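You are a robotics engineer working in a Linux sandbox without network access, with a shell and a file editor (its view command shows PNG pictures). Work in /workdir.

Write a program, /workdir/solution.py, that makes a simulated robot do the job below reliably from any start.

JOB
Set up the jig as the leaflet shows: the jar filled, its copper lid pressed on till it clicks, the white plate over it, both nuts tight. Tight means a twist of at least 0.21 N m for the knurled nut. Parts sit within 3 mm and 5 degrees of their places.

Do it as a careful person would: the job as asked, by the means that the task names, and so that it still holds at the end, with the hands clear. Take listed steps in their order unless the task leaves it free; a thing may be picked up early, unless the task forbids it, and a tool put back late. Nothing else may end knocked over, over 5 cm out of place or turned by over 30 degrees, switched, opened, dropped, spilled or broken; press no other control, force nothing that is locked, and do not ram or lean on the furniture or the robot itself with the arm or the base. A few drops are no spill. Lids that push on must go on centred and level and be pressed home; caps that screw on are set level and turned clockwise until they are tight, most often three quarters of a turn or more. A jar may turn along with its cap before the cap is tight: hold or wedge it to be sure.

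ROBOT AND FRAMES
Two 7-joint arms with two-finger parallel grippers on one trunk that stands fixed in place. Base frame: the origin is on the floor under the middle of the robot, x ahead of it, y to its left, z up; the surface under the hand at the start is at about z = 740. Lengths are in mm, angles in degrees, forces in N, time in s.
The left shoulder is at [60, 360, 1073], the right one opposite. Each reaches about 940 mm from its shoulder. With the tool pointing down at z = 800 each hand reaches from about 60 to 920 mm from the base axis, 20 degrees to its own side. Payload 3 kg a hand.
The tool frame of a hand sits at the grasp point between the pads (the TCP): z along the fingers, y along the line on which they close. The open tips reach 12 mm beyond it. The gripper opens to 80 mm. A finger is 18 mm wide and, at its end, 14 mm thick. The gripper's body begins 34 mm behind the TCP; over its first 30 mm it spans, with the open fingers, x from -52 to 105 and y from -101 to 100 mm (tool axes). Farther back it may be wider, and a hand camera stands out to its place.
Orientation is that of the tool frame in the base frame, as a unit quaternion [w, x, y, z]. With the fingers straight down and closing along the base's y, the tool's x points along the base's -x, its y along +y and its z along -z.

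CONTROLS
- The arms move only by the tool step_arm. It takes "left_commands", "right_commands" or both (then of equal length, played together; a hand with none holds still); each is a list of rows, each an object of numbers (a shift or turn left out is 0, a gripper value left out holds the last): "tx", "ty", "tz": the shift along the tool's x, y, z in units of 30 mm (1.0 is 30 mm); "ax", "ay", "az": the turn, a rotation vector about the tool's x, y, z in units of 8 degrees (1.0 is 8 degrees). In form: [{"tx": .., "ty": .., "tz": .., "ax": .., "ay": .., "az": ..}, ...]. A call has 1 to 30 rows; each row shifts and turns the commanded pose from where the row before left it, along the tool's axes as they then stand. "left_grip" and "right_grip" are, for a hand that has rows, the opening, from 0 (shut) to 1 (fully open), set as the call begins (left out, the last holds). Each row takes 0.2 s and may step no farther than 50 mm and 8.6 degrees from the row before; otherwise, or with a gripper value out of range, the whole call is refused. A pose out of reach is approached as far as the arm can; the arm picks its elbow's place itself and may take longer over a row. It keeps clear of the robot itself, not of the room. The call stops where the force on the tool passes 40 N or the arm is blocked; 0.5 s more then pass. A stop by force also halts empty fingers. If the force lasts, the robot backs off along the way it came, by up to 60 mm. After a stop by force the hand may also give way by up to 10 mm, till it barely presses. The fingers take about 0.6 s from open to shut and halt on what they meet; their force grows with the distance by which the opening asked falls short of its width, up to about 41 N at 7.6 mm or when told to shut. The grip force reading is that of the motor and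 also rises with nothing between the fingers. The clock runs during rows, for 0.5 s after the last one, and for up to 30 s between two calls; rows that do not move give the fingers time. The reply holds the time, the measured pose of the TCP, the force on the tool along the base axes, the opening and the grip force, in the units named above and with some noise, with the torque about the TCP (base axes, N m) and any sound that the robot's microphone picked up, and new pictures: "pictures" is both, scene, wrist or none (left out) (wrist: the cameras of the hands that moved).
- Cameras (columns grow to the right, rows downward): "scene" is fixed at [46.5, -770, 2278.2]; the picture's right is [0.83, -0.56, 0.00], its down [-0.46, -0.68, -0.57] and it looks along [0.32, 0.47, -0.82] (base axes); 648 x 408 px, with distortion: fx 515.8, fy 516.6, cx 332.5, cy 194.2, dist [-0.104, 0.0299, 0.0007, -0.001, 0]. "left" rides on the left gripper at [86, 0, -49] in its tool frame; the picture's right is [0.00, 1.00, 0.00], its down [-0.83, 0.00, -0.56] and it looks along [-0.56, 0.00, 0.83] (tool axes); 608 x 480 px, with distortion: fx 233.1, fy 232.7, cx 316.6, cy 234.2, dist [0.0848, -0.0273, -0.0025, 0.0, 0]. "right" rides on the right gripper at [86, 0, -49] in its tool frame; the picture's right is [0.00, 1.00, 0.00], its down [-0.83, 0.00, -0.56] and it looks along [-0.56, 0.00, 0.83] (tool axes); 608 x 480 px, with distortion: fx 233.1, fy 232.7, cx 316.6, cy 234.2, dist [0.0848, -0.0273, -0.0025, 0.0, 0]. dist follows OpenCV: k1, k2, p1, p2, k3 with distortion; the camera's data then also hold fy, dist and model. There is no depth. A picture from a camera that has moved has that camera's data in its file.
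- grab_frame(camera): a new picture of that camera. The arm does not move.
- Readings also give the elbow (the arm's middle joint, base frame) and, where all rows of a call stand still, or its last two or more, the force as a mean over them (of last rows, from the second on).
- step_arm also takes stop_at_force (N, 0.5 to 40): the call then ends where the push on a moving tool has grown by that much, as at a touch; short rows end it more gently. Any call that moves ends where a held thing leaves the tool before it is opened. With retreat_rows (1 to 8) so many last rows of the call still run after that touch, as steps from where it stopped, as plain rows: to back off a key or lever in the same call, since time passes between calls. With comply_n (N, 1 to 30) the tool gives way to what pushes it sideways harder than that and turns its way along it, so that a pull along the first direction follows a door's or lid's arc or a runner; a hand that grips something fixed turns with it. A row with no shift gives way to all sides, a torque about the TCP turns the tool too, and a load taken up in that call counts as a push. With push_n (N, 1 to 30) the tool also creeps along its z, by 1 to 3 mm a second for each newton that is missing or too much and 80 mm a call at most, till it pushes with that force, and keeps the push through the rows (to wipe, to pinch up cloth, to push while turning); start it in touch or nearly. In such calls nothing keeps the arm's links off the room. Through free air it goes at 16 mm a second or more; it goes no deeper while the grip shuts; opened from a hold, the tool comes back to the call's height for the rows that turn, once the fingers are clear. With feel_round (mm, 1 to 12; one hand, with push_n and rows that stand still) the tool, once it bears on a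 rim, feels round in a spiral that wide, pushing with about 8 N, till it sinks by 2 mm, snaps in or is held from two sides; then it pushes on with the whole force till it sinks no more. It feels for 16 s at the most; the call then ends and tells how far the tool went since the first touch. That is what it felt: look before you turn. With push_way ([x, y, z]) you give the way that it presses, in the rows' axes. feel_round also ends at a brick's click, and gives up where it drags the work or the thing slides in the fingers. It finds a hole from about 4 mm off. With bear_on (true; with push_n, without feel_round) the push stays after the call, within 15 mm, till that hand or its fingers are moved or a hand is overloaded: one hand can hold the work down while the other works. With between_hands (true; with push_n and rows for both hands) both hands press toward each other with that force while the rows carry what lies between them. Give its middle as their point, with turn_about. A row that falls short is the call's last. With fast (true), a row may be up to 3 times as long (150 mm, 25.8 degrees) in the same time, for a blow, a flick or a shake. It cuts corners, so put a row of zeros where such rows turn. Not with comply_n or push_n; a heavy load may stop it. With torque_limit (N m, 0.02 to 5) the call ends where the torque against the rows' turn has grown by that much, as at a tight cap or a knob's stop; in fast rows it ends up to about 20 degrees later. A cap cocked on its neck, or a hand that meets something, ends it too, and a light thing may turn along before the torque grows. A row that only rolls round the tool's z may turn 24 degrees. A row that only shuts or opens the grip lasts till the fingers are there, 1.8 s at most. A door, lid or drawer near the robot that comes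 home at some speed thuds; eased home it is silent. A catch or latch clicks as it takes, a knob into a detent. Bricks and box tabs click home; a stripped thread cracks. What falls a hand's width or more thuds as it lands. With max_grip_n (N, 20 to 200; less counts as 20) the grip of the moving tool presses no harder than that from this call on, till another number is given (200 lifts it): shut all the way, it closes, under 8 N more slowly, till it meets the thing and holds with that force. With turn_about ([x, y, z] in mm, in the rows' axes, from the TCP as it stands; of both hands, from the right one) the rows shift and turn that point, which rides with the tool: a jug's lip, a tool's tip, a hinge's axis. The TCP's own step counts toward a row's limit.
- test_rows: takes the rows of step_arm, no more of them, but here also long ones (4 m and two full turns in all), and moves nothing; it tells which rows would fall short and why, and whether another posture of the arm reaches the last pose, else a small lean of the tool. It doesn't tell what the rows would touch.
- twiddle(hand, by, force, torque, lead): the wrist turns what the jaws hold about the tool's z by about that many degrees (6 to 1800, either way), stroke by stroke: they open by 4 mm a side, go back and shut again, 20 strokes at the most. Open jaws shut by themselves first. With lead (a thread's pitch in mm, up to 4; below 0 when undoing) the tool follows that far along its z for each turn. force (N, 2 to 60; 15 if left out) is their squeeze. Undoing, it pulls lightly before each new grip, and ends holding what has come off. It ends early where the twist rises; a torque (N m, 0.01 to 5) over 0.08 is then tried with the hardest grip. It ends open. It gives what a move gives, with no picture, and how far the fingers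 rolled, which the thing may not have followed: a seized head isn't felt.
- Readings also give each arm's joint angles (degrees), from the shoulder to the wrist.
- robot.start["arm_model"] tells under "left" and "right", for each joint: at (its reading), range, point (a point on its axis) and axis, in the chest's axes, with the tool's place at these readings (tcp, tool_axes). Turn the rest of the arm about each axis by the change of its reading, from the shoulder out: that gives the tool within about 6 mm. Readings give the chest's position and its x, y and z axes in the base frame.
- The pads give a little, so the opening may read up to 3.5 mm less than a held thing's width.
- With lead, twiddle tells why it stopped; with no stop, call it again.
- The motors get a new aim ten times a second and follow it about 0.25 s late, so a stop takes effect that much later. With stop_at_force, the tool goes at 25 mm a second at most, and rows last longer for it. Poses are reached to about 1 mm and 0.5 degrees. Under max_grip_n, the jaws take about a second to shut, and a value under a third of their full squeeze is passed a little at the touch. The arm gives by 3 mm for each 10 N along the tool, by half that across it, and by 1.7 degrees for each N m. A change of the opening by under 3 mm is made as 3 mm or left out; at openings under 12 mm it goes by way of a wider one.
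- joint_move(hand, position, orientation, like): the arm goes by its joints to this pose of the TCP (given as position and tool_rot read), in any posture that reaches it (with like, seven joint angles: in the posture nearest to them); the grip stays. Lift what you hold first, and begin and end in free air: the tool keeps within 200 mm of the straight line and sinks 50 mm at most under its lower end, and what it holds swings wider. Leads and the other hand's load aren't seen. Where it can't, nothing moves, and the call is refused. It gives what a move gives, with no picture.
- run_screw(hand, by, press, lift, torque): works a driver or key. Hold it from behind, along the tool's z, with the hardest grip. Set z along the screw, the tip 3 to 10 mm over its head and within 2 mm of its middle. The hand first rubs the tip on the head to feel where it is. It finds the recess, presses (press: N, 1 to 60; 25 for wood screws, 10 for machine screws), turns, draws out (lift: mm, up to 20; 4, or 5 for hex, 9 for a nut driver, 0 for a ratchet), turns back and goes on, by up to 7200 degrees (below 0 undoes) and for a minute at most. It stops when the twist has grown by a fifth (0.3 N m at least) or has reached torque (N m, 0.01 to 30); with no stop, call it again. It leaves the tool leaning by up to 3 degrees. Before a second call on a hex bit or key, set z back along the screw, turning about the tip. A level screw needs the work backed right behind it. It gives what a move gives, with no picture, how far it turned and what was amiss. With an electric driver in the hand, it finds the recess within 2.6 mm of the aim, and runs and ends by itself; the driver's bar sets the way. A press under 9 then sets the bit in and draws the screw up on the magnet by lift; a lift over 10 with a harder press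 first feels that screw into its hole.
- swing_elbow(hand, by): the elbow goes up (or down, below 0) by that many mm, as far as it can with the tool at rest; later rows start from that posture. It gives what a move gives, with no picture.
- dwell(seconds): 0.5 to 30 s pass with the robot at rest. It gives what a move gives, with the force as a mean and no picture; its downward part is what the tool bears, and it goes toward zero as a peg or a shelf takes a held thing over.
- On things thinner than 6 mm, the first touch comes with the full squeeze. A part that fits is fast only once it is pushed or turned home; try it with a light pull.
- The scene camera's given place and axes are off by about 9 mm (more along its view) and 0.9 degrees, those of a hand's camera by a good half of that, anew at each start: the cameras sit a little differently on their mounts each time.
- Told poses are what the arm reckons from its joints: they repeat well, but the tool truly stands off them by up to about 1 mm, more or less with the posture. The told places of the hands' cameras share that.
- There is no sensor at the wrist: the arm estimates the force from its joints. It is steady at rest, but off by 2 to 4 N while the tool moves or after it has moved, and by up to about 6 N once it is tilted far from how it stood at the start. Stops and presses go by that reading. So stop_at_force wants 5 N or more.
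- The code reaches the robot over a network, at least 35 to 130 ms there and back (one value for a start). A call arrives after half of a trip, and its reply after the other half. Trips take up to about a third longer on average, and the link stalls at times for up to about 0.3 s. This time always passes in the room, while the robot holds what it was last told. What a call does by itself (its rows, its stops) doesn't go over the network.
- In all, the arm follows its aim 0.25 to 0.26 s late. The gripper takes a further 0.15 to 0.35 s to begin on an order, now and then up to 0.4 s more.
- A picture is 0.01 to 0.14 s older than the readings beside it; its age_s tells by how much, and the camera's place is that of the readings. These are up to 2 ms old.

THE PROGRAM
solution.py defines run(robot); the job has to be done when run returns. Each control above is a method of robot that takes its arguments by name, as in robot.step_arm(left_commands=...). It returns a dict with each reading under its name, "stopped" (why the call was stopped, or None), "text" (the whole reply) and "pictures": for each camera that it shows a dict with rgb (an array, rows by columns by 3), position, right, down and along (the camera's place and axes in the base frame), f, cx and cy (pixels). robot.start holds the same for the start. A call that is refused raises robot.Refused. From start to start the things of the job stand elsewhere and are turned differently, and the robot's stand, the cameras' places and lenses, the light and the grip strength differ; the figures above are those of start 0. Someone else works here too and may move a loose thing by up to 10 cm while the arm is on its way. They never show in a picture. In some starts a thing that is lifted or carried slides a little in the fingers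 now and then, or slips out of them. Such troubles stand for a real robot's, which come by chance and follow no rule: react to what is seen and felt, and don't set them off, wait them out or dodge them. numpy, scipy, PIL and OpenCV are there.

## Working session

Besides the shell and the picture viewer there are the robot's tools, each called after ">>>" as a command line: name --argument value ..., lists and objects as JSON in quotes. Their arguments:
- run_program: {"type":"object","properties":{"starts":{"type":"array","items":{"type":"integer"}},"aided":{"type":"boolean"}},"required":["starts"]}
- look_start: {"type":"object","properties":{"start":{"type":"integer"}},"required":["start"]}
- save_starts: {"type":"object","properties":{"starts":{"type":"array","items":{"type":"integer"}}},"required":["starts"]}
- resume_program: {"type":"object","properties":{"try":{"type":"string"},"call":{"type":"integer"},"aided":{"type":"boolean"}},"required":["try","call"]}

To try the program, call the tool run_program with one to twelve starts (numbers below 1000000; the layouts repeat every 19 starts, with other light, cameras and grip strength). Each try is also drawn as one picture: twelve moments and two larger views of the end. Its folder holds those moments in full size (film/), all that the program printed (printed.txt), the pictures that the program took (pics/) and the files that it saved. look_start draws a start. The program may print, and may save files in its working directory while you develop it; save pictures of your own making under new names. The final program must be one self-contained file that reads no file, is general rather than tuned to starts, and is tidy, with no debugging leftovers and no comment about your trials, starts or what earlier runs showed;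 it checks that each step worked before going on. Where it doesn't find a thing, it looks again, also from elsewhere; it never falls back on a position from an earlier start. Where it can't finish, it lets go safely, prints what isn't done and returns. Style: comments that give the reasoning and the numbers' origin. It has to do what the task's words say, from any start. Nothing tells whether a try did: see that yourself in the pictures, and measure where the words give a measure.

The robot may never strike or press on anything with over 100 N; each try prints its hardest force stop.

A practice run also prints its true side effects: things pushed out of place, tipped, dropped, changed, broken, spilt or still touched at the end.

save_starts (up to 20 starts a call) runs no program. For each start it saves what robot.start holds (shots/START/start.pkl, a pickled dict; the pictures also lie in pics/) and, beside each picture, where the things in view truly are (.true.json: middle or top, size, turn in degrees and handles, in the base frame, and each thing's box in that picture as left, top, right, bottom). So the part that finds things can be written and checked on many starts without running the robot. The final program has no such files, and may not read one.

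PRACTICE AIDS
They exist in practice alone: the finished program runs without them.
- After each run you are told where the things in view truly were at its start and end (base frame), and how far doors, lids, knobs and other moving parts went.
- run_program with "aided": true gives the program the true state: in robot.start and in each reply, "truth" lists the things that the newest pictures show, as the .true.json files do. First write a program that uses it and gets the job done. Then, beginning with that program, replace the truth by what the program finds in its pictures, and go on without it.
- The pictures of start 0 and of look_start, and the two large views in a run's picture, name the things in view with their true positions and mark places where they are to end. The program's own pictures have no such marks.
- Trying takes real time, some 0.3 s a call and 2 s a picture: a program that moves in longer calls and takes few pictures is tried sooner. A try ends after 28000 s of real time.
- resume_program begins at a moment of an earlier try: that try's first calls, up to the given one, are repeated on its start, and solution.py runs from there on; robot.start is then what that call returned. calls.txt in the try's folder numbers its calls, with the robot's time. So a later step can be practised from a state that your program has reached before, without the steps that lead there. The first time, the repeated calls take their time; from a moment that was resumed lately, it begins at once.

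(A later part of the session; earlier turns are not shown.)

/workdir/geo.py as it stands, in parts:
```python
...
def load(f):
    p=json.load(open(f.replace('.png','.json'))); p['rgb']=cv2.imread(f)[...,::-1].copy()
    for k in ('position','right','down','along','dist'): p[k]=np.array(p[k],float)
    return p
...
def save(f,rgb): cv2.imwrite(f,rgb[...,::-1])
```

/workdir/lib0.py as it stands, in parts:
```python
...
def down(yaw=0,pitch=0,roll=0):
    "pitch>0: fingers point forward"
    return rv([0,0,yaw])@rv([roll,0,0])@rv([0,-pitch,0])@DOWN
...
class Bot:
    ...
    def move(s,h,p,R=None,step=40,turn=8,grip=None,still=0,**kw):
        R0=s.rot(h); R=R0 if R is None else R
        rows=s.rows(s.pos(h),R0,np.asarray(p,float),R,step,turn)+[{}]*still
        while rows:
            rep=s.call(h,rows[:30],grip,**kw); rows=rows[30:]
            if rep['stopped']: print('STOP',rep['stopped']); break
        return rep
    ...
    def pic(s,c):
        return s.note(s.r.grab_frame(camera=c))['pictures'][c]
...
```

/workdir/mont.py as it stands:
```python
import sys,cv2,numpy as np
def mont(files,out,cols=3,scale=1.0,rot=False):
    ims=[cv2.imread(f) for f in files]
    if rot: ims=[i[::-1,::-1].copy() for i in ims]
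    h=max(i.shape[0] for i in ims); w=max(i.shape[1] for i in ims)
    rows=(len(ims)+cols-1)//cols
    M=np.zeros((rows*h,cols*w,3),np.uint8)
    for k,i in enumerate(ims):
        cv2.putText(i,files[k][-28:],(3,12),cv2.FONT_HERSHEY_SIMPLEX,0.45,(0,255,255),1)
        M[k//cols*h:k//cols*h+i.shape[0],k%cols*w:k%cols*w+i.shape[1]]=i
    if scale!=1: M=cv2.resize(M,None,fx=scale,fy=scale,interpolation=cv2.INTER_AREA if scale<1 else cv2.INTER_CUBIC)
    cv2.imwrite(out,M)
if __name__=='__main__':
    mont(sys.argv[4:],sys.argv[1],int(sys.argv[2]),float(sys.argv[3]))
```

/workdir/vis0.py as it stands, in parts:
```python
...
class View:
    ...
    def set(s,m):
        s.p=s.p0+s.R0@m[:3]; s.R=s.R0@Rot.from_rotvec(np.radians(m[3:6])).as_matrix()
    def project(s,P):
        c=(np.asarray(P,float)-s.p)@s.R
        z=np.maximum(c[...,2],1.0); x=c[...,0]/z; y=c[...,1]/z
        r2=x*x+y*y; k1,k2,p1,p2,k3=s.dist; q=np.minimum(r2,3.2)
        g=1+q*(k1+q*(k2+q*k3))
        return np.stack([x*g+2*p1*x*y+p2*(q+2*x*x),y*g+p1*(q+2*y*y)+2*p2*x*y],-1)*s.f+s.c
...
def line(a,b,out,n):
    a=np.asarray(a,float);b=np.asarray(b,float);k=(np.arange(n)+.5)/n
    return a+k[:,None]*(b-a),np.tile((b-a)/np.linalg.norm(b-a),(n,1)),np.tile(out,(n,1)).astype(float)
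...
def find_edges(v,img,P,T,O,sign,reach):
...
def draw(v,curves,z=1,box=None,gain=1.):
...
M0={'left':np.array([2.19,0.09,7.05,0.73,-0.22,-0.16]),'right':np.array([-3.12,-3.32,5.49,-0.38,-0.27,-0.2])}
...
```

```bash
cd /workdir; ls start0/pics; python mont.py v/a.png 2 1.0 start0/pics/000_scene.png start0/pics/000_left.png start0/pics/000_right.png shots/3/pics/000_scene.png; cat shots/0/pics/000_scene.true.json | head -c 2500; ls runs/005_start0/pics | head -80
```

```text
000_left.json
000_left.png
000_right.json
000_right.png
000_scene.json
000_scene.png
{"time_s": 0.0, "things": [{"name": "nest ring", "centre": [847.0, -197.0, 749.0], "size": [134.0, 134.0, 18.0], "yaw": -87.0, "tilt": 0, "foot_top_z": [740.0, 758.0], "box": [409, 207, 447, 242]}, {"name": "sample jar", "centre": [804.0, 288.0, 811.0], "size": [109.0, 109.0, 142.0], "yaw": -93.0, "tilt": 0, "foot_top_z": [740.0, 882.0], "box": [325, 108, 354, 149]}, {"name": "white hold-down plate", "centre": [623.0, -185.0, 759.0], "size": [240.0, 58.0, 10.0], "yaw": -87.0, "tilt": 0, "foot_top_z": [754.0, 764.0], "box": [345, 223, 404, 285]}, {"name": "sample bundle", "centre": [593.0, 373.0, 795.0], "size": [44.0, 44.0, 110.0], "yaw": -76.0, "tilt": 0, "foot_top_z": [740.0, 850.0], "box": [273, 128, 286, 154]}, {"name": "sample bundle", "centre": [672.0, 378.0, 795.0], "size": [44.0, 44.0, 110.0], "yaw": -93.0, "tilt": 0, "foot_top_z": [740.0, 850.0], "box": [291, 118, 303, 145]}, {"name": "sample bundle", "centre": [798.0, 405.0, 795.0], "size": [44.0, 44.0, 110.0], "yaw": -75.0, "tilt": 0, "foot_top_z": [740.0, 850.0], "box": [315, 100, 326, 127]}, {"name": "black spacer", "centre": [795.0, -95.0, 752.0], "size": [20.0, 20.0, 25.0], "yaw": -103.0, "tilt": 0, "foot_top_z": [740.0, 765.0]}, {"name": "thick washer",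 "centre": [739.0, -190.0, 744.0], "size": [24.0, 24.0, 8.0], "yaw": -121.0, "tilt": 0, "foot_top_z": [740.0, 748.0], "box": [398, 235, 405, 242]}, {"name": "black spacer", "centre": [755.0, -94.0, 752.0], "size": [20.0, 20.0, 25.0], "yaw": -112.0, "tilt": 0, "foot_top_z": [740.0, 765.0], "box": [386, 211, 392, 219]}, {"name": "thick washer", "centre": [719.0, -311.0, 744.0], "size": [24.0, 24.0, 8.0], "yaw": -70.0, "tilt": 0, "foot_top_z": [740.0, 748.0], "box": [415, 264, 423, 272]}, {"name": "copper sample lid", "centre": [598.0, 219.0, 747.0], "size": [111.0, 111.0, 14.0], "yaw": -93.0, "tilt": 0, "foot_top_z": [740.0, 754.0], "box": [288, 163, 309, 180]}, {"name": "knurled nut", "centre": [771.0, -340.0, 748.0], "size": [30.0, 30.0, 17.0], "yaw": -84.0, "tilt": 0, "foot_top_z": [740.0, 757.0], "box": [433, 261, 442, 270]}, {"name": "knurled nut", "centre": [823.0, -324.0, 748.0], "size": [30.0, 30.0, 17.0], "yaw": -81.0, "tilt": 0, "foot_top_z": [740.0, 757.0], "box": [442, 250, 451, 259]}, {"name": "plate rest", "centre": [623.0, -185.0, 747.0], "size": [140.0, 60.0, 14.0], "yaw": -87.0, "tilt": 0, "foot_top_z": [740.0, 754.0]}]}000_left.json
000_left.png
000_right.json
000_right.png
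000_scene.json
000_scene.png
003_left.json
003_left.png
006_left.json
006_left.png
008_left.json
008_left.png
011_left.json
011_left.png
013_left.json
013_left.png
017_left.json
017_left.png
020_left.json
020_left.png
023_left.json
023_left.png
025_left.json
025_left.png
028_left.json
028_left.png
030_left.json
030_left.png
034_right.json
034_right.png
036_right.json
036_right.png
039_right.json
039_right.png
042_right.json
042_right.png
044_right.json
044_right.png
048_right.json
048_right.png
051_right.json
051_right.png
054_right.json
054_right.png
056_right.json
056_right.png
059_right.json
059_right.png
061_right.json
061_right.png
067_right.json
067_right.png
068_left.json
068_left.png
070_right.json
070_right.png
071_left.json
071_left.png
073_right.json
073_right.png
074_left.json
074_left.png
078_right.json
078_right.png
081_right.json
081_right.png
```

View /workdir/v/a.png

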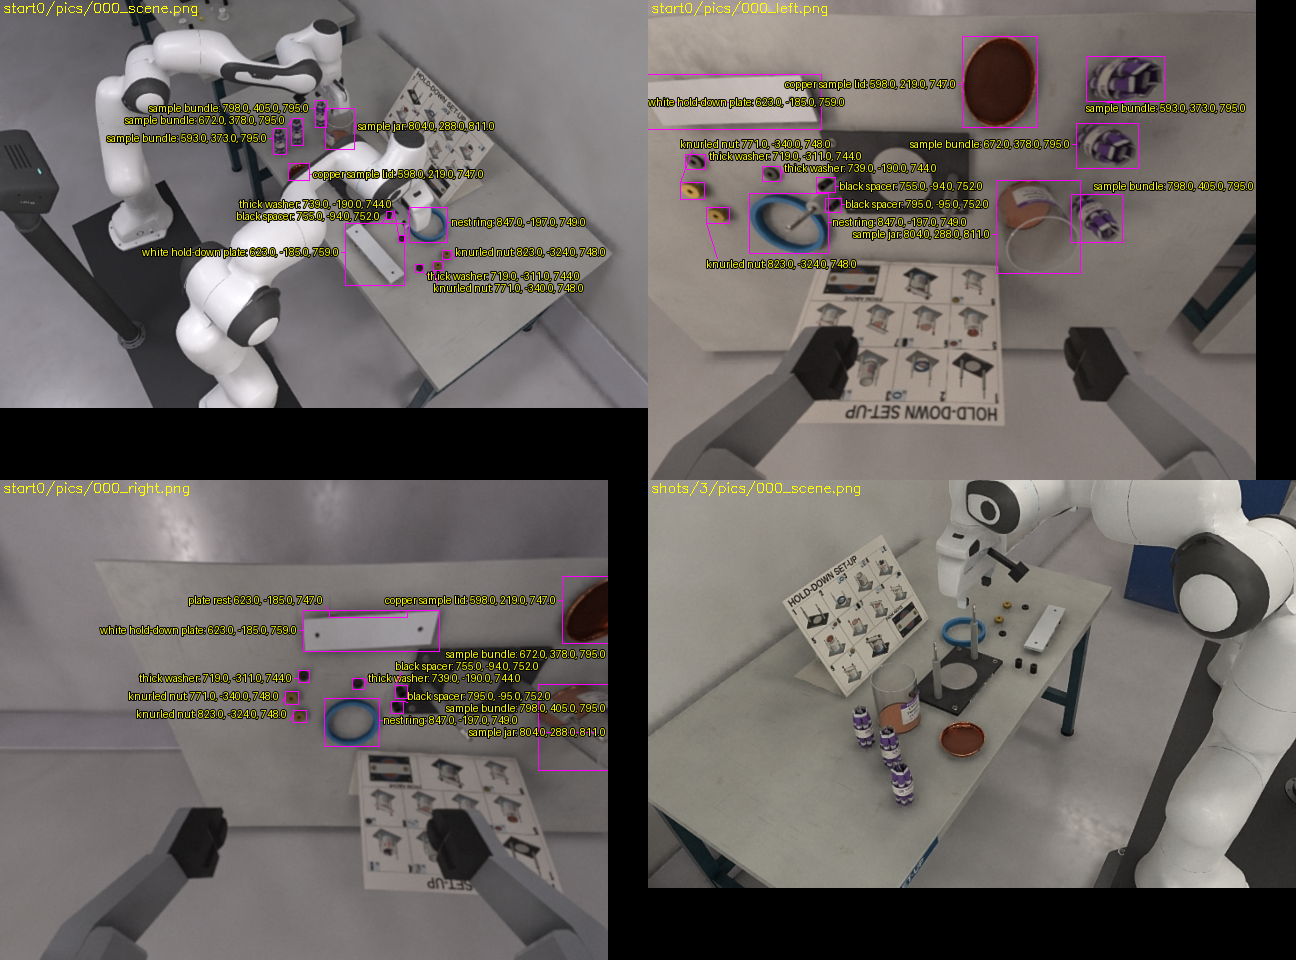

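```bash
cd /workdir; cat runs/005_start0/calls.txt | cut -c1-150 | sed -n 60,90p; python mont.py v/a.png 3 0.8 runs/005_start0/pics/067_right.png runs/005_start0/pics/070_right.png runs/005_start0/pics/073_right.png runs/005_start0/pics/068_left.png runs/005_start0/pics/071_left.png runs/005_start0/pics/074_left.png
python - <<'E'
import pickle,numpy as np
for s in range(19):
    d=pickle.load(open(f'shots/{s}/start.pkl','rb'))
    print(s,d['left_position'],d['right_position'],d['left_tool_rot'],d['chest position'],[ (round(d['pictures'][c]['f']),d['pictures'][c]['rgb'].shape[:2]) for c in ('left','right')])
print(d.keys()); print({k:v for k,v in d['pictures']['left'].items() if k!='rgb'})
E
```

```text
60 84.7 s grab_frame
61 84.8 s grab_frame
62 85.9 s step_arm
63 88.9 s step_arm
64 89.0 s grab_frame
65 90.4 s step_arm
66 92.3 s step_arm
67 92.4 s grab_frame
0 [665.7, 167.7, 1136.6] [583.7, -275.3, 1173.8] [0.0, 0.0, 1.0, 0.0] [-0.3, -0.0, 1073.2] [(233, (480, 608)), (233, (480, 608))]
1 [508.5, 210.4, 1084.4] [623.9, -258.4, 1098.0] [-0.001, 0.0, 1.0, 0.0] [-0.1, -0.1, 1072.9] [(233, (480, 608)), (233, (480, 608))]
2 [604.1, 175.6, 1097.8] [577.4, -336.4, 1089.5] [0.0, 0.001, 1.0, 0.001] [-0.1, 0.1, 1072.9] [(233, (480, 608)), (233, (480, 608))]
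3 [592.9, 198.4, 1152.1] [565.7, -303.9, 1170.7] [0.0, 0.0, 1.0, 0.0] [0.0, -0.1, 1073.1] [(233, (480, 608)), (233, (480, 608))]
4 [649.2, 177.8, 1140.5] [569.8, -320.0, 1121.3] [0.0, 0.0, 1.0, 0.0] [0.1, -0.1, 1073.1] [(233, (480, 608)), (233, (480, 608))]
5 [564.3, 195.6, 1177.1] [485.3, -272.1, 1129.2] [0.0, 0.0, 1.0, 0.0] [0.0, -0.1, 1072.8] [(233, (480, 608)), (233, (480, 608))]
6 [549.0, 152.5, 1117.9] [595.5, -302.5, 1083.0] [0.001, 0.001, 1.0, 0.0] [-0.0, -0.0, 1073.1] [(233, (480, 608)), (233, (480, 608))]
7 [563.6, 132.2, 1074.1] [623.0, -313.5, 1084.6] [0.0, 0.001, 1.0, 0.0] [-0.1, -0.1, 1072.9] [(233, (480, 608)), (233, (480, 608))]
8 [547.1, 154.5, 1108.0] [590.3, -318.4, 1106.4] [-0.001, 0.0, 1.0, 0.0] [-0.0, 0.1, 1073.1] [(233, (480, 608)), (233, (480, 608))]
9 [499.1, 133.3, 1161.4] [571.5, -329.6, 1158.7] [0.0, 0.0, 1.0, 0.0] [-0.0, -0.1, 1072.9] [(233, (480, 608)), (233, (480, 608))]
10 [625.6, 205.6, 1137.0] [479.2, -259.5, 1169.8] [0.0, 0.0, 1.0, 0.0] [0.0, -0.2, 1073.0] [(233, (480, 608)), (233, (480, 608))]
11 [619.2, 132.5, 1157.5] [585.4, -320.6, 1134.7] [0.0, 0.0, 1.0, 0.0] [0.2, -0.0, 1072.8] [(233, (480, 608)), (233, (480, 608))]
12 [648.5, 178.9, 1147.2] [500.1, -341.6, 1149.8] [0.0, 0.0, 1.0, 0.0] [0.1, 0.0, 1073.0] [(233, (480, 608)), (233, (480, 608))]
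13 [528.2, 113.6, 1086.2] [456.4, -235.2, 1081.8] [-0.001, 0.0, 1.0, 0.0] [0.0, -0.1, 1072.9] [(233, (480, 608)), (233, (480, 608))]
14 [597.7, 213.4, 1088.7] [605.7, -322.0, 1145.8] [0.0, 0.0, 1.0, 0.001] [-0.0, 0.0, 1073.0] [(233, (480, 608)), (233, (480, 608))]
15 [557.6, 227.2, 1122.7] [521.8, -239.1, 1124.5] [0.001, 0.0, 1.0, 0.0] [-0.1, -0.0, 1073.0] [(233, (480, 608)), (233, (480, 608))]
16 [595.6, 139.2, 1074.6] [626.3, -296.0, 1165.1] [0.0, -0.002, 1.0, 0.0] [0.2, 0.2, 1072.9] [(233, (480, 608)), (233, (480, 608))]
17 [592.2, 132.1, 1105.9] [538.8, -243.7, 1165.1] [-0.001, 0.001, 1.0, 0.0] [0.1, 0.1, 1073.0] [(233, (480, 608)), (233, (480, 608))]
18 [549.0, 223.0, 1154.3] [515.2, -273.1, 1094.3] [0.0, 0.0, 1.0, 0.0] [-0.0, 0.1, 1072.9] [(233, (480, 608)), (233, (480, 608))]
dict_keys(['stopped', 'text', 'time_s', 'left_position', 'left_tool_rot', 'left_ft_force', 'left_wrist_torque', 'left_gripper_width', 'left_finger_force', 'left_joint angles', 'left_elbow', 'right_position', 'right_tool_rot', 'right_ft_force', 'right_wrist_torque', 'right_gripper_width', 'right_finger_force', 'right_joint angles', 'right_elbow', 'chest position', 'chest axes', 'pictures', 'arm_model'])
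{'position': array([ 461.8,  223.8, 1203.7]), 'right': array([-5.e-04,  1.e+00, -8.e-04]), 'down': array([8.267e-01, 8.000e-04, 5.626e-01]), 'along': array([ 5.626e-01, -4.000e-04, -8.268e-01]), 'f': 233.1, 'cx': 316.6, 'cy': 234.2, 'fy': 232.7, 'dist': array([ 0.0848, -0.0273, -0.0025,  0.    ,  0.    ]), 'model': 'radial', 'age_s': 0.019}
```

View /workdir/v/a.png

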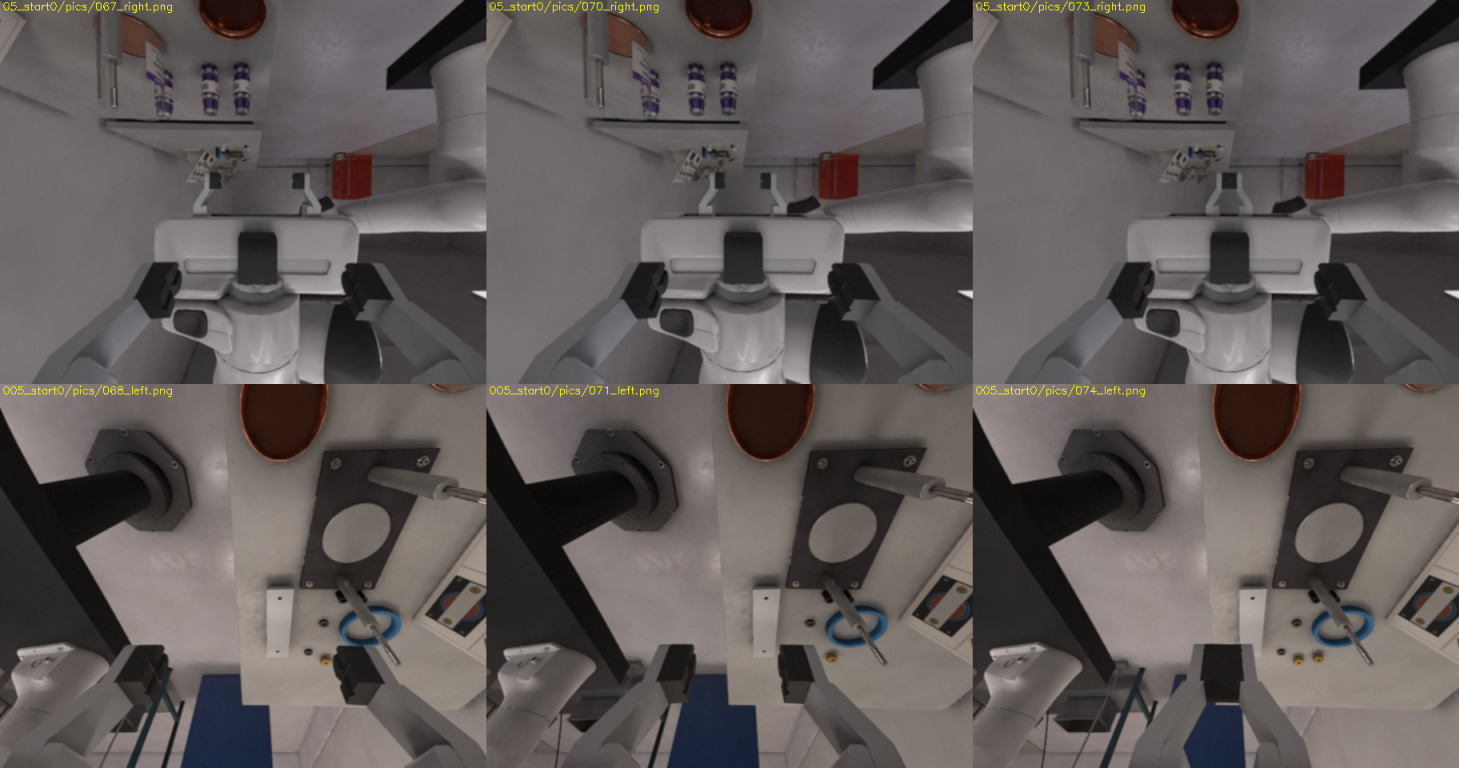

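```bash
cd /workdir; cat > t1.py <<'E'
from vis0 import *
import glob
out=[]
for h in('left','right'):
    fs=sorted(glob.glob(f'runs/005_start0/pics/*_{h}.png'))[1:11]
    im=np.median([cv2.imread(f) for f in fs],0)
    a=np.hstack([im[310:430,120:240],im[310:430,390:510]])
    b=cv2.imread('runs/005_start0/pics/074_left.png')[310:430,250:370].astype(float) if h=='left' else np.zeros((120,120,3))
    out.append(np.hstack([a,b]))
im=np.vstack(out);im=np.clip((im/160)**.7*255,0,255).astype(np.uint8)
cv2.imwrite('v/a.png',cv2.resize(im,None,fx=4,fy=4,interpolation=cv2.INTER_CUBIC))
E
python t1.py
```

```text
(no output)
```

View /workdir/v/a.png

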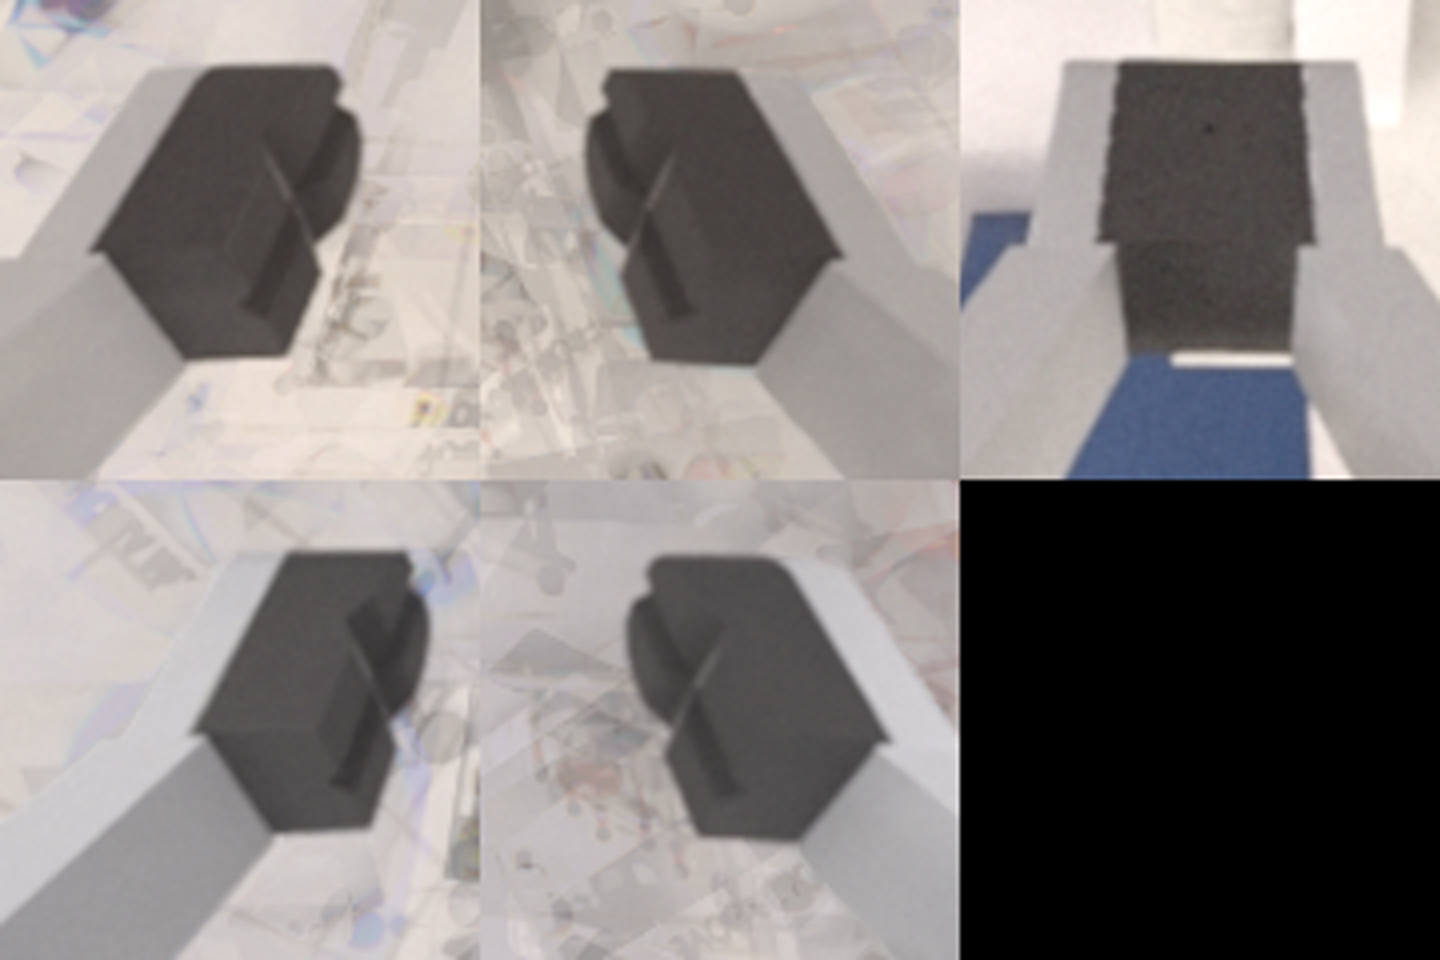

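```bash
cd /workdir; cat > t1.py <<'E'
from vis0 import *
import glob
def toolview(h,im,m):
    p=geo.load(f'runs/005_start0/pics/000_{h}.png'); p['rgb']=im
    a=np.arctan2(.5626,.8268); a=np.radians(34.25)
    p.update(position=[86,0,-49],right=[0,1,0],down=[-np.cos(a),0,-np.sin(a)],along=[-np.sin(a),0,np.cos(a)])
    return View(p,m)
for h in('left','right'):
    for f in sorted(glob.glob(f'runs/005_start0/pics/*_{h}.png'))[:1]: print(geo.load(f)['along'])
def edges(x,s,w=40):
    # tip, near outer, back outer, far back, back inner
    xn=9;zt,zb,yo,yo2,xf,yi,yo3=x
    P=lambda a,b,c:np.array([a,s*(w+b),c])
    return [line(P(xn,2,zt),P(xn,7,zt),[0,0,1],8),line(P(xn,yo,9),P(xn,yo3,zb+2),[0,s,0],12),line(P(7,yo2,zb),P(-7,yo2,zb),[0,s,0],10),line(P(xf,1.5,zb),P(xf,7,zb),[-1,0,0],8),line(P(-2,yi,zb),P(-7,yi,zb),[0,-s,0],6)]
V=[]
for h in('left','right'):
    fs=sorted(glob.glob(f'runs/005_start0/pics/*_{h}.png'))[1:11]
    V.append(toolview(h,np.median([cv2.imread(f)[...,::-1] for f in fs],0),M0[h]))
x=np.array([12,-6,10,9,-9,0,10.])
for reach in (8,4,2):
    obs=[[find_edges(v,v.grey,*e,1,reach) for s in(1,-1) for e in edges(x,s)] for v in V]
    def res(x): return np.concatenate([np.sum((q-v.project(e[0]))*n,1) for v,o in zip(V,obs) for e,(q,n,w) in zip([e for s in(1,-1) for e in edges(x,s)],o)])
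    x=least_squares(res,x,loss='soft_l1',f_scale=.5).x; print(x.round(2),np.median(np.abs(res(x))))
for v,o in zip(V,obs):
    print([round(float(np.median(np.sum((q-v.project(e[0]))*n,1))),2) for e,(q,n,w) in zip([e for s in(1,-1) for e in edges(x,s)],o)])
    E=[e for s in(1,-1) for e in edges(x,s)]
    def r2(m):
        v.set(m); return np.concatenate([np.sum((q-v.project(e[0]))*n,1) for e,(q,n,w) in zip(E,o)])
    h='left' if v is V[0] else 'right'
    s=least_squares(lambda t:r2(np.r_[t,M0[h][3:]]),M0[h][:3],loss='soft_l1',f_scale=.5);print(s.x.round(2),M0[h],np.median(np.abs(s.fun)))
geo.save('v/a.png',np.vstack([draw(v,[e[0] for s in(1,-1) for e in edges(x,s)],4,(120,310,510,430),1.6) for v in V]))
E
python t1.py
```

```text
[ 0.5623 -0.0016 -0.8269]
[ 0.5625 -0.0021 -0.8268]
[  8.84  -2.65   9.02  13.35 -17.57   0.86   9.16] 0.7978617468956806
[ 8.85 -6.36  8.88  8.15 -7.55 -3.41  9.29] 1.1534243939179627
[  8.85  -3.87   8.91  11.66 -14.55  -0.53   9.17] 0.8757794036597297
[-0.51, 1.38, 1.16, 0.61, 0.85, -0.42, -0.9, -0.33, 0.35, -1.61]
[1.89 0.03 7.17] [ 2.19  0.09  7.05  0.73 -0.22 -0.16] 0.1957360506504316
[0.91, 0.97, 0.44, -0.83, 0.02, 0.28, -1.43, -2.82, -0.3, 1.52]
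[-3.67 -3.29  5.11] [-3.12 -3.32  5.49 -0.38 -0.27 -0.2 ] 0.29352791506101783
```

View /workdir/v/a.png

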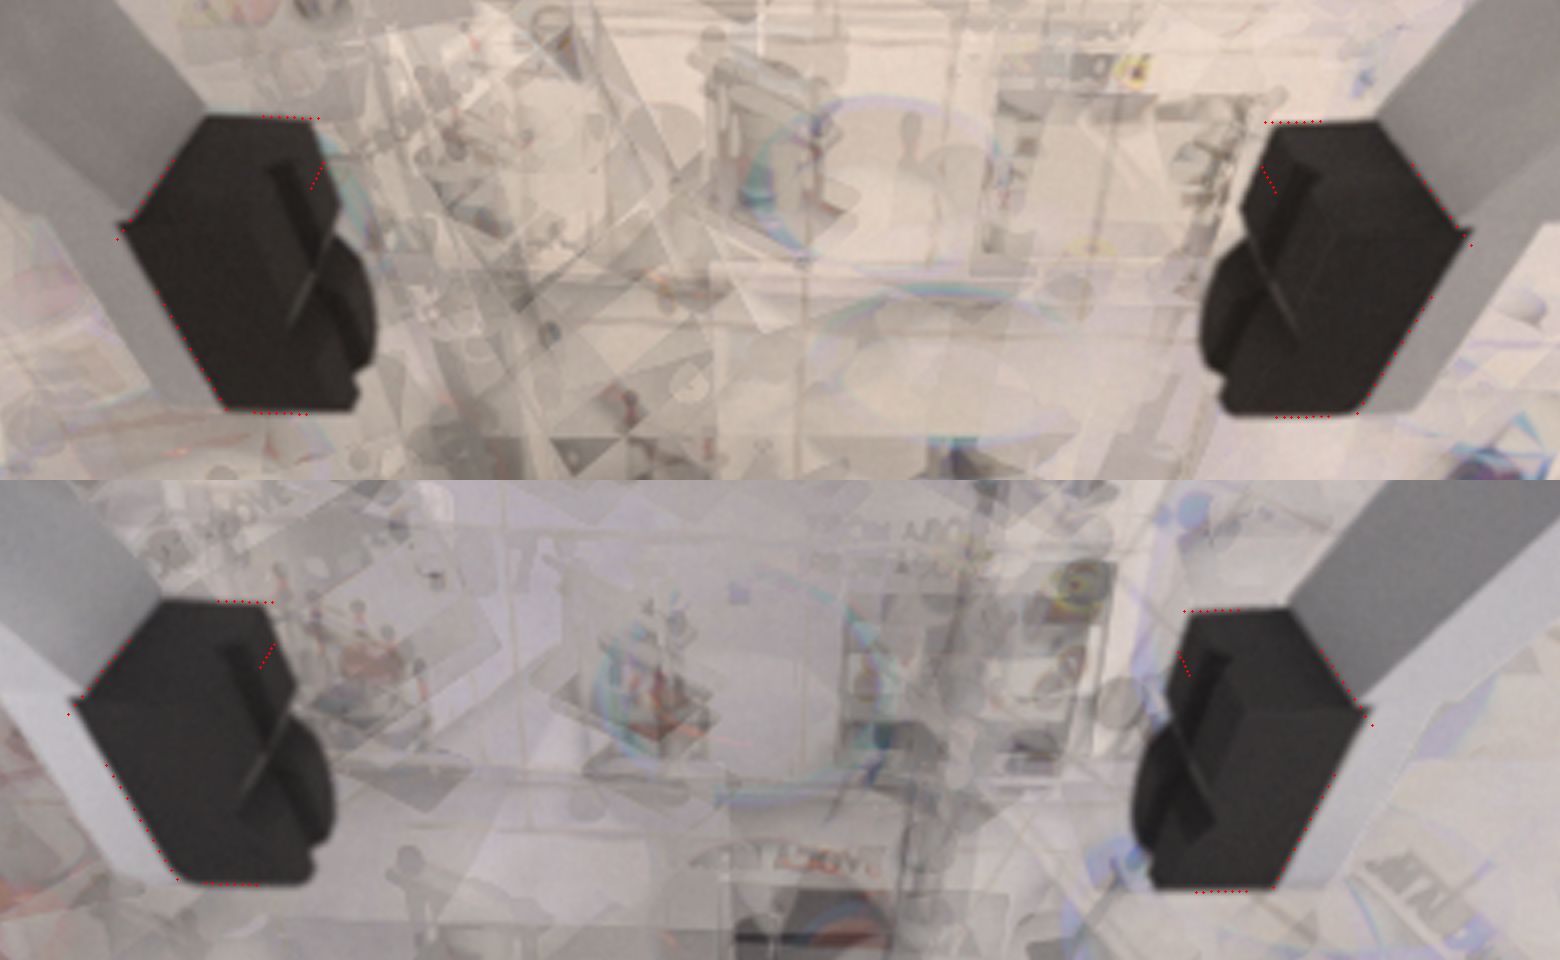

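```bash
cd /workdir; cat > t1.py <<'E'
from vis0 import *
import glob
def toolview(h,im,m):
    p=geo.load(f'runs/005_start0/pics/000_{h}.png'); p['rgb']=im
    a=np.radians(34.23)
    p.update(position=[86,0,-49],right=[0,1,0],down=[-np.cos(a),0,-np.sin(a)],along=[-np.sin(a),0,np.cos(a)])
    return View(p,m)
def edges(x,s,w):
    xn,zt,zb,yo,yo2,xf,yi,yo3=x[:8]
    P=lambda a,b,c:np.array([a,s*(w+b),c])
    return [line(P(xn,2,zt),P(xn,7,zt),[0,0,1],8),line(P(xn,yo,zt-2),P(xn,yo3,zb+2),[0,s,0],12),line(P(xn-3,yo2,zb),P(xf+2,yo2,zb),[0,s,0],10),line(P(xf,1.5,zb),P(xf,6,zb),[-1,0,0],8),line(P(xf+6,yi,zb),P(xf+1.5,yi,zb),[0,-s,0],6)][:5 if w else 3]
V=[]
for h in('left','right'):
    fs=sorted(glob.glob(f'runs/005_start0/pics/*_{h}.png'))[1:11]
    V.append((toolview(h,np.median([cv2.imread(f)[...,::-1] for f in fs],0),M0[h]),40,h))
for n,w in(('071',20),('074',0)): V.append((toolview('left',cv2.imread(f'runs/005_start0/pics/{n}_left.png')[...,::-1],M0['left']),w,'left'))
x=np.array([9,8.8,-8.5,9,7.7,-8.8,0,9.1]);x0=x.copy()
for reach in (3,2,2):
    obs=[[find_edges(v,v.grey,*e,1,reach) for s in(1,-1) for e in edges(x,s,w)] for v,w,h in V]
    def res(x): return np.concatenate([np.sum((q-v.project(e[0]))*n,1)*(k>5) for (v,w,h),o in zip(V,obs) for e,(q,n,k) in zip([e for s in(1,-1) for e in edges(x,s,w)],o)]+[(x-x0)*[.3,.3,3,.3,.3,.3,.3,.3]])
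    x=least_squares(res,x,loss='soft_l1',f_scale=.5).x; print(x.round(2),np.median(np.abs(res(x))))
for (v,w,h),o in zip(V,obs):
    E=[e for s in(1,-1) for e in edges(x,s,w)]
    print([round(float(np.median(np.sum((q-v.project(e[0]))*n,1))),2) for e,(q,n,k) in zip(E,o)])
    def r2(m):
        v.set(m); return np.concatenate([np.sum((q-v.project(e[0]))*n,1)*(k>5) for e,(q,n,k) in zip(E,o)])
    s=least_squares(lambda t:r2(np.r_[t,M0[h][3:]]),M0[h][:3],loss='soft_l1',f_scale=.5);print(s.x.round(2),M0[h],np.median(np.abs(s.fun)))
geo.save('v/a.png',np.vstack([draw(v,[e[0] for s in(1,-1) for e in edges(x,s,w)],3,(120,310,510,430),1.6) for v,w,h in V]))
E
python t1.py
```

```text
[10.22  7.89 -8.7   8.4   7.03 -8.81 -0.96  8.48] 0.04507875606772918
[10.2   7.91 -8.76  8.34  7.   -8.8  -0.    8.43] 0.013743517661993577
[10.22  7.9  -8.76  8.3   7.   -8.8   0.    8.39] 0.00588312087669925
[-0.12, 1.34, -3.02, -0.97, -1.02, -0.1, -1.11, 1.14, 1.83, -0.72]
[1.76 0.08 7.15] [ 2.19  0.09  7.05  0.73 -0.22 -0.16] 0.0
[1.36, 0.85, 1.77, 0.9, -1.17, 0.74, -1.37, 0.06, -1.94, 0.52]
[-3.52 -3.15  5.  ] [-3.12 -3.32  5.49 -0.38 -0.27 -0.2 ] 0.0
[-0.3, 2.58, 0.07, 0.51, -1.25, -0.05, 0.03, -3.01, -1.18, 2.43]
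[2.18 0.08 7.15] [ 2.19  0.09  7.05  0.73 -0.22 -0.16] 0.0
[-0.41, 0.08, -0.08, 0.04, -2.25, -3.01]
[ 1.94 -1.11  4.01] [ 2.19  0.09  7.05  0.73 -0.22 -0.16] 0.0767268660303903
```

View /workdir/v/a.png

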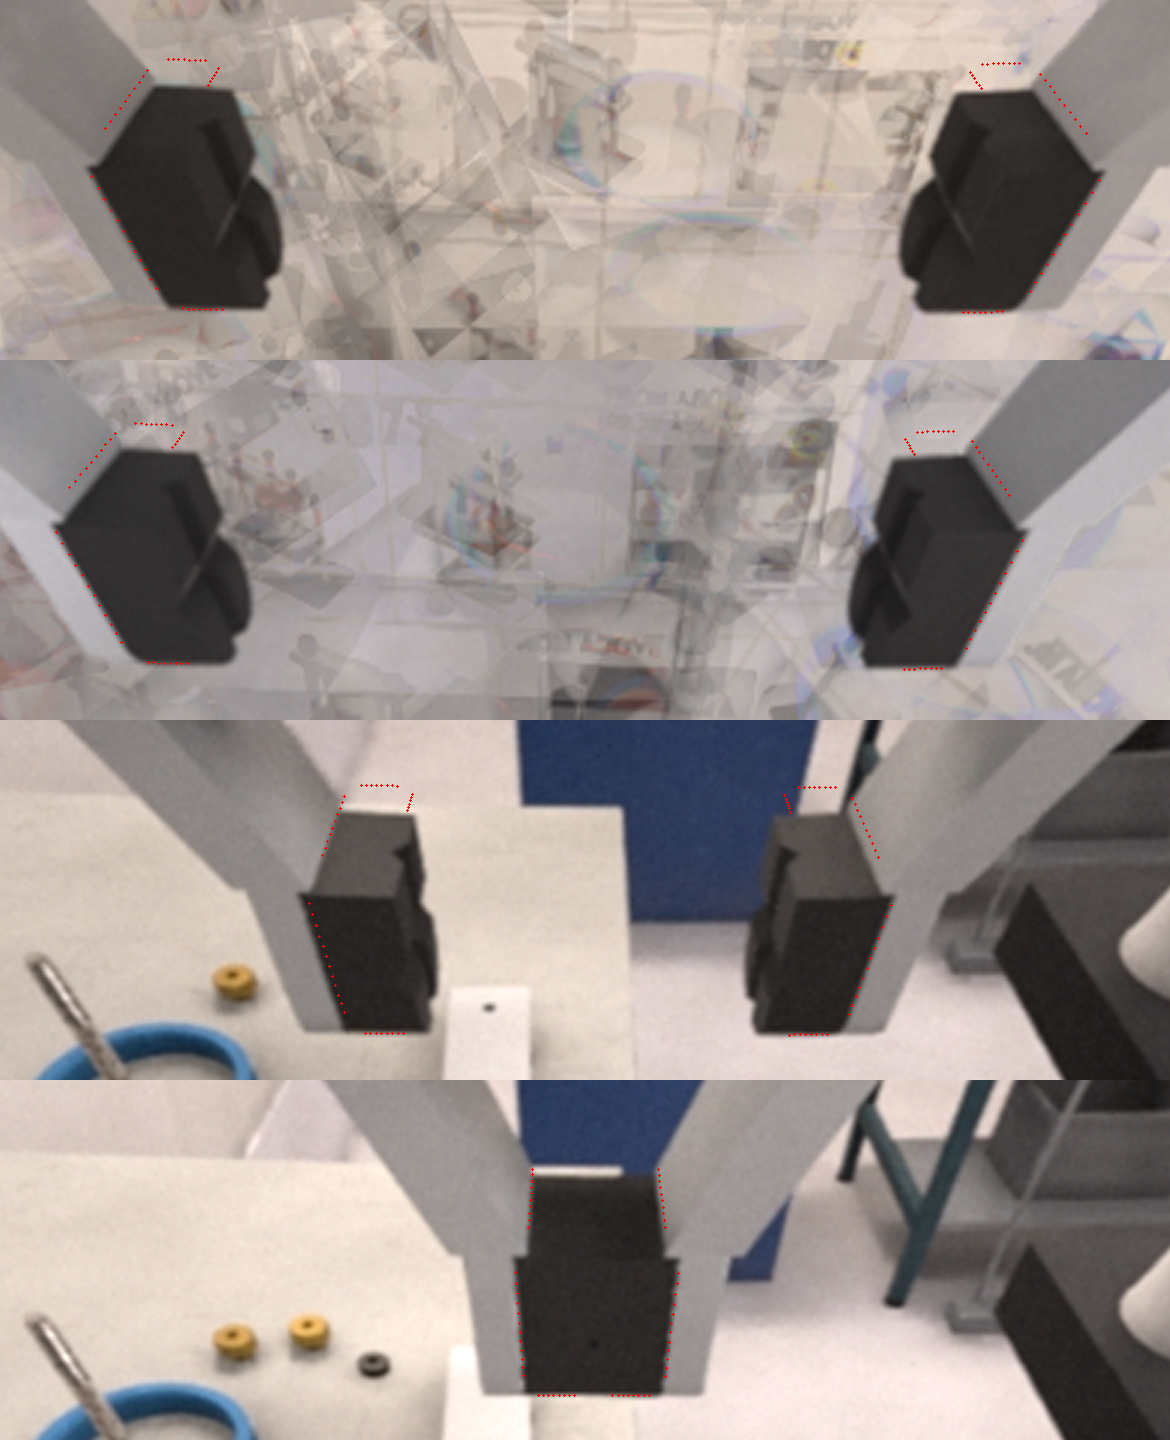

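```bash
cd /workdir; cat > t1.py <<'E'
from vis0 import *
import glob
def toolview(h,im,m):
    p=geo.load(f'runs/005_start0/pics/000_{h}.png'); p['rgb']=im
    a=np.radians(34.23)
    p.update(position=[86,0,-49],right=[0,1,0],down=[-np.cos(a),0,-np.sin(a)],along=[-np.sin(a),0,np.cos(a)])
    return View(p,m)
def edges(x,s,w):
    xt,zt,xn,zb,yo,yo3,yo2,xf,yi,zf=x[:10]
    P=lambda a,b,c:np.array([a,s*(w+b),c])
    B,C=P(xt,yo,zt),P(xn,yo3,zb);C2,D=P(xn,yo2,zb),P(xf,yo2,zf);E,F=P(xf,yi,zf),P(xn,yi,zb)
    L=lambda a,b,t0,t1,o,n:line(a+(b-a)*t0,a+(b-a)*t1,o,n)
    return [line(P(xt,2,zt),P(xt,7,zt),[0,0,1],8),L(B,C,.15,.9,[0,s,0],12),L(C2,D,.15,.9,[0,s,0],10),line(P(xf,1.5,zf),P(xf,6,zf),[-1,0,0],8),L(E,F,.1,.5,[0,-s,0],6)][:5 if w else 3]
V=[]
for h in('left','right'):
    fs=sorted(glob.glob(f'runs/005_start0/pics/*_{h}.png'))[1:11]
    V.append((toolview(h,np.median([cv2.imread(f)[...,::-1] for f in fs],0),M0[h]),40,h))
for n,w in(('071',20),('074',0)): V.append((toolview('left',cv2.imread(f'runs/005_start0/pics/{n}_left.png')[...,::-1],M0['left']),w,'left'))
x=np.array([9,8.8,9,-5,8.8,8.8,7.7,-9,0,-5.]);x0=x.copy()
for reach in (5,3,2,2):
    obs=[[find_edges(v,v.grey,*e,1,reach) for s in(1,-1) for e in edges(x,s,w)] for v,w,h in V]
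    def res(x): return np.concatenate([(np.sum((q-v.project(e[0]))*n,1))[k>4] for (v,w,h),o in zip(V,obs) for e,(q,n,k) in zip([e for s in(1,-1) for e in edges(x,s,w)],o)]+[(x-x0)*.1])
    x=least_squares(res,x,loss='soft_l1',f_scale=.5).x; print(x.round(2),np.median(np.abs(res(x))))
for (v,w,h),o in zip(V,obs):
    E=[e for s in(1,-1) for e in edges(x,s,w)]
    print([round(float(np.median(np.sum((q-v.project(e[0]))*n,1))),2) for e,(q,n,k) in zip(E,o)])
    def r2(m):
        v.set(m); return np.concatenate([np.sum((q-v.project(e[0]))*n,1)[k>4] for e,(q,n,k) in zip(E,o)])
    s=least_squares(lambda t:r2(np.r_[t,M0[h][3:]]),M0[h][:3],loss='soft_l1',f_scale=.5);print(s.x.round(2),M0[h],np.median(np.abs(s.fun)))
geo.save('v/a.png',np.vstack([draw(v,[e[0] for s in(1,-1) for e in edges(x,s,w)],3,(120,310,510,430),1.6) for v,w,h in V]))
E
python t1.py
```

```text
[10.07  8.   10.89 -6.84  8.38  8.14  7.24 -8.41 -1.72 -6.35] 0.5200729776173931
[10.07  8.   10.93 -7.2   8.38  8.14  7.14 -7.2  -1.79 -6.86] 0.5389998897543921
[ 9.79  8.2  11.08 -7.08  8.5   7.95  7.29 -7.37 -1.62 -6.81] 0.4411504472383255
[ 9.75  8.23 11.21 -7.07  8.47  7.9   7.29 -7.35 -1.48 -6.81] 0.4715966049977651
[-0.13, 1.28, 2.66, 0.43, 0.41, -0.1, -1.24, 0.08, 0.18, 2.91]
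[1.83 0.08 7.22] [ 2.19  0.09  7.05  0.73 -0.22 -0.16] 0.17189709918538104
[1.31, 0.73, 0.44, -1.54, 1.8, 0.69, -1.37, -1.43, -1.0, 3.37]
[-3.51 -3.18  5.25] [-3.12 -3.32  5.49 -0.38 -0.27 -0.2 ] 0.3634938468911626
[-0.3, 2.96, 3.0, 0.07, -2.1, -0.06, 0.19, 0.56, 0.35, 1.2]
[2.12 0.21 7.44] [ 2.19  0.09  7.05  0.73 -0.22 -0.16] 0.12131868089721198
[-0.41, 0.55, -0.21, 0.05, -1.76, -3.0]
[ 1.95 -0.92  4.48] [ 2.19  0.09  7.05  0.73 -0.22 -0.16] 0.26081698424552047
```

```bash
cd /workdir; cat > exp.py <<'E'
def run(robot):
    b=Bot(robot);J=np.array([742,45,0.])
    for h,s in (('left',1),('right',-1)): b.move(h,[480,s*430,1100],down(0))
    for h,s in (('left',1),('right',-1)):
        for dx,dy,z,yaw in ((-150,40,1090,0),(-60,0,980,0),(0,0,980,70),(0,60,980,-90),(-20,20,980,-175),(20,250,1000,-175),(0,380,1000,-90),(10,260,1000,0),(-120,260,1000,0)):
            rep=b.move(h,J+[dx,s*dy,z],down(s*yaw),still=1);b.pic(h)
        b.move(h,[480,s*430,1100],down(0))
    print(b.last['time_s'])
E
cat lib0.py exp.py > solution.py
```

```text
(no output)
```

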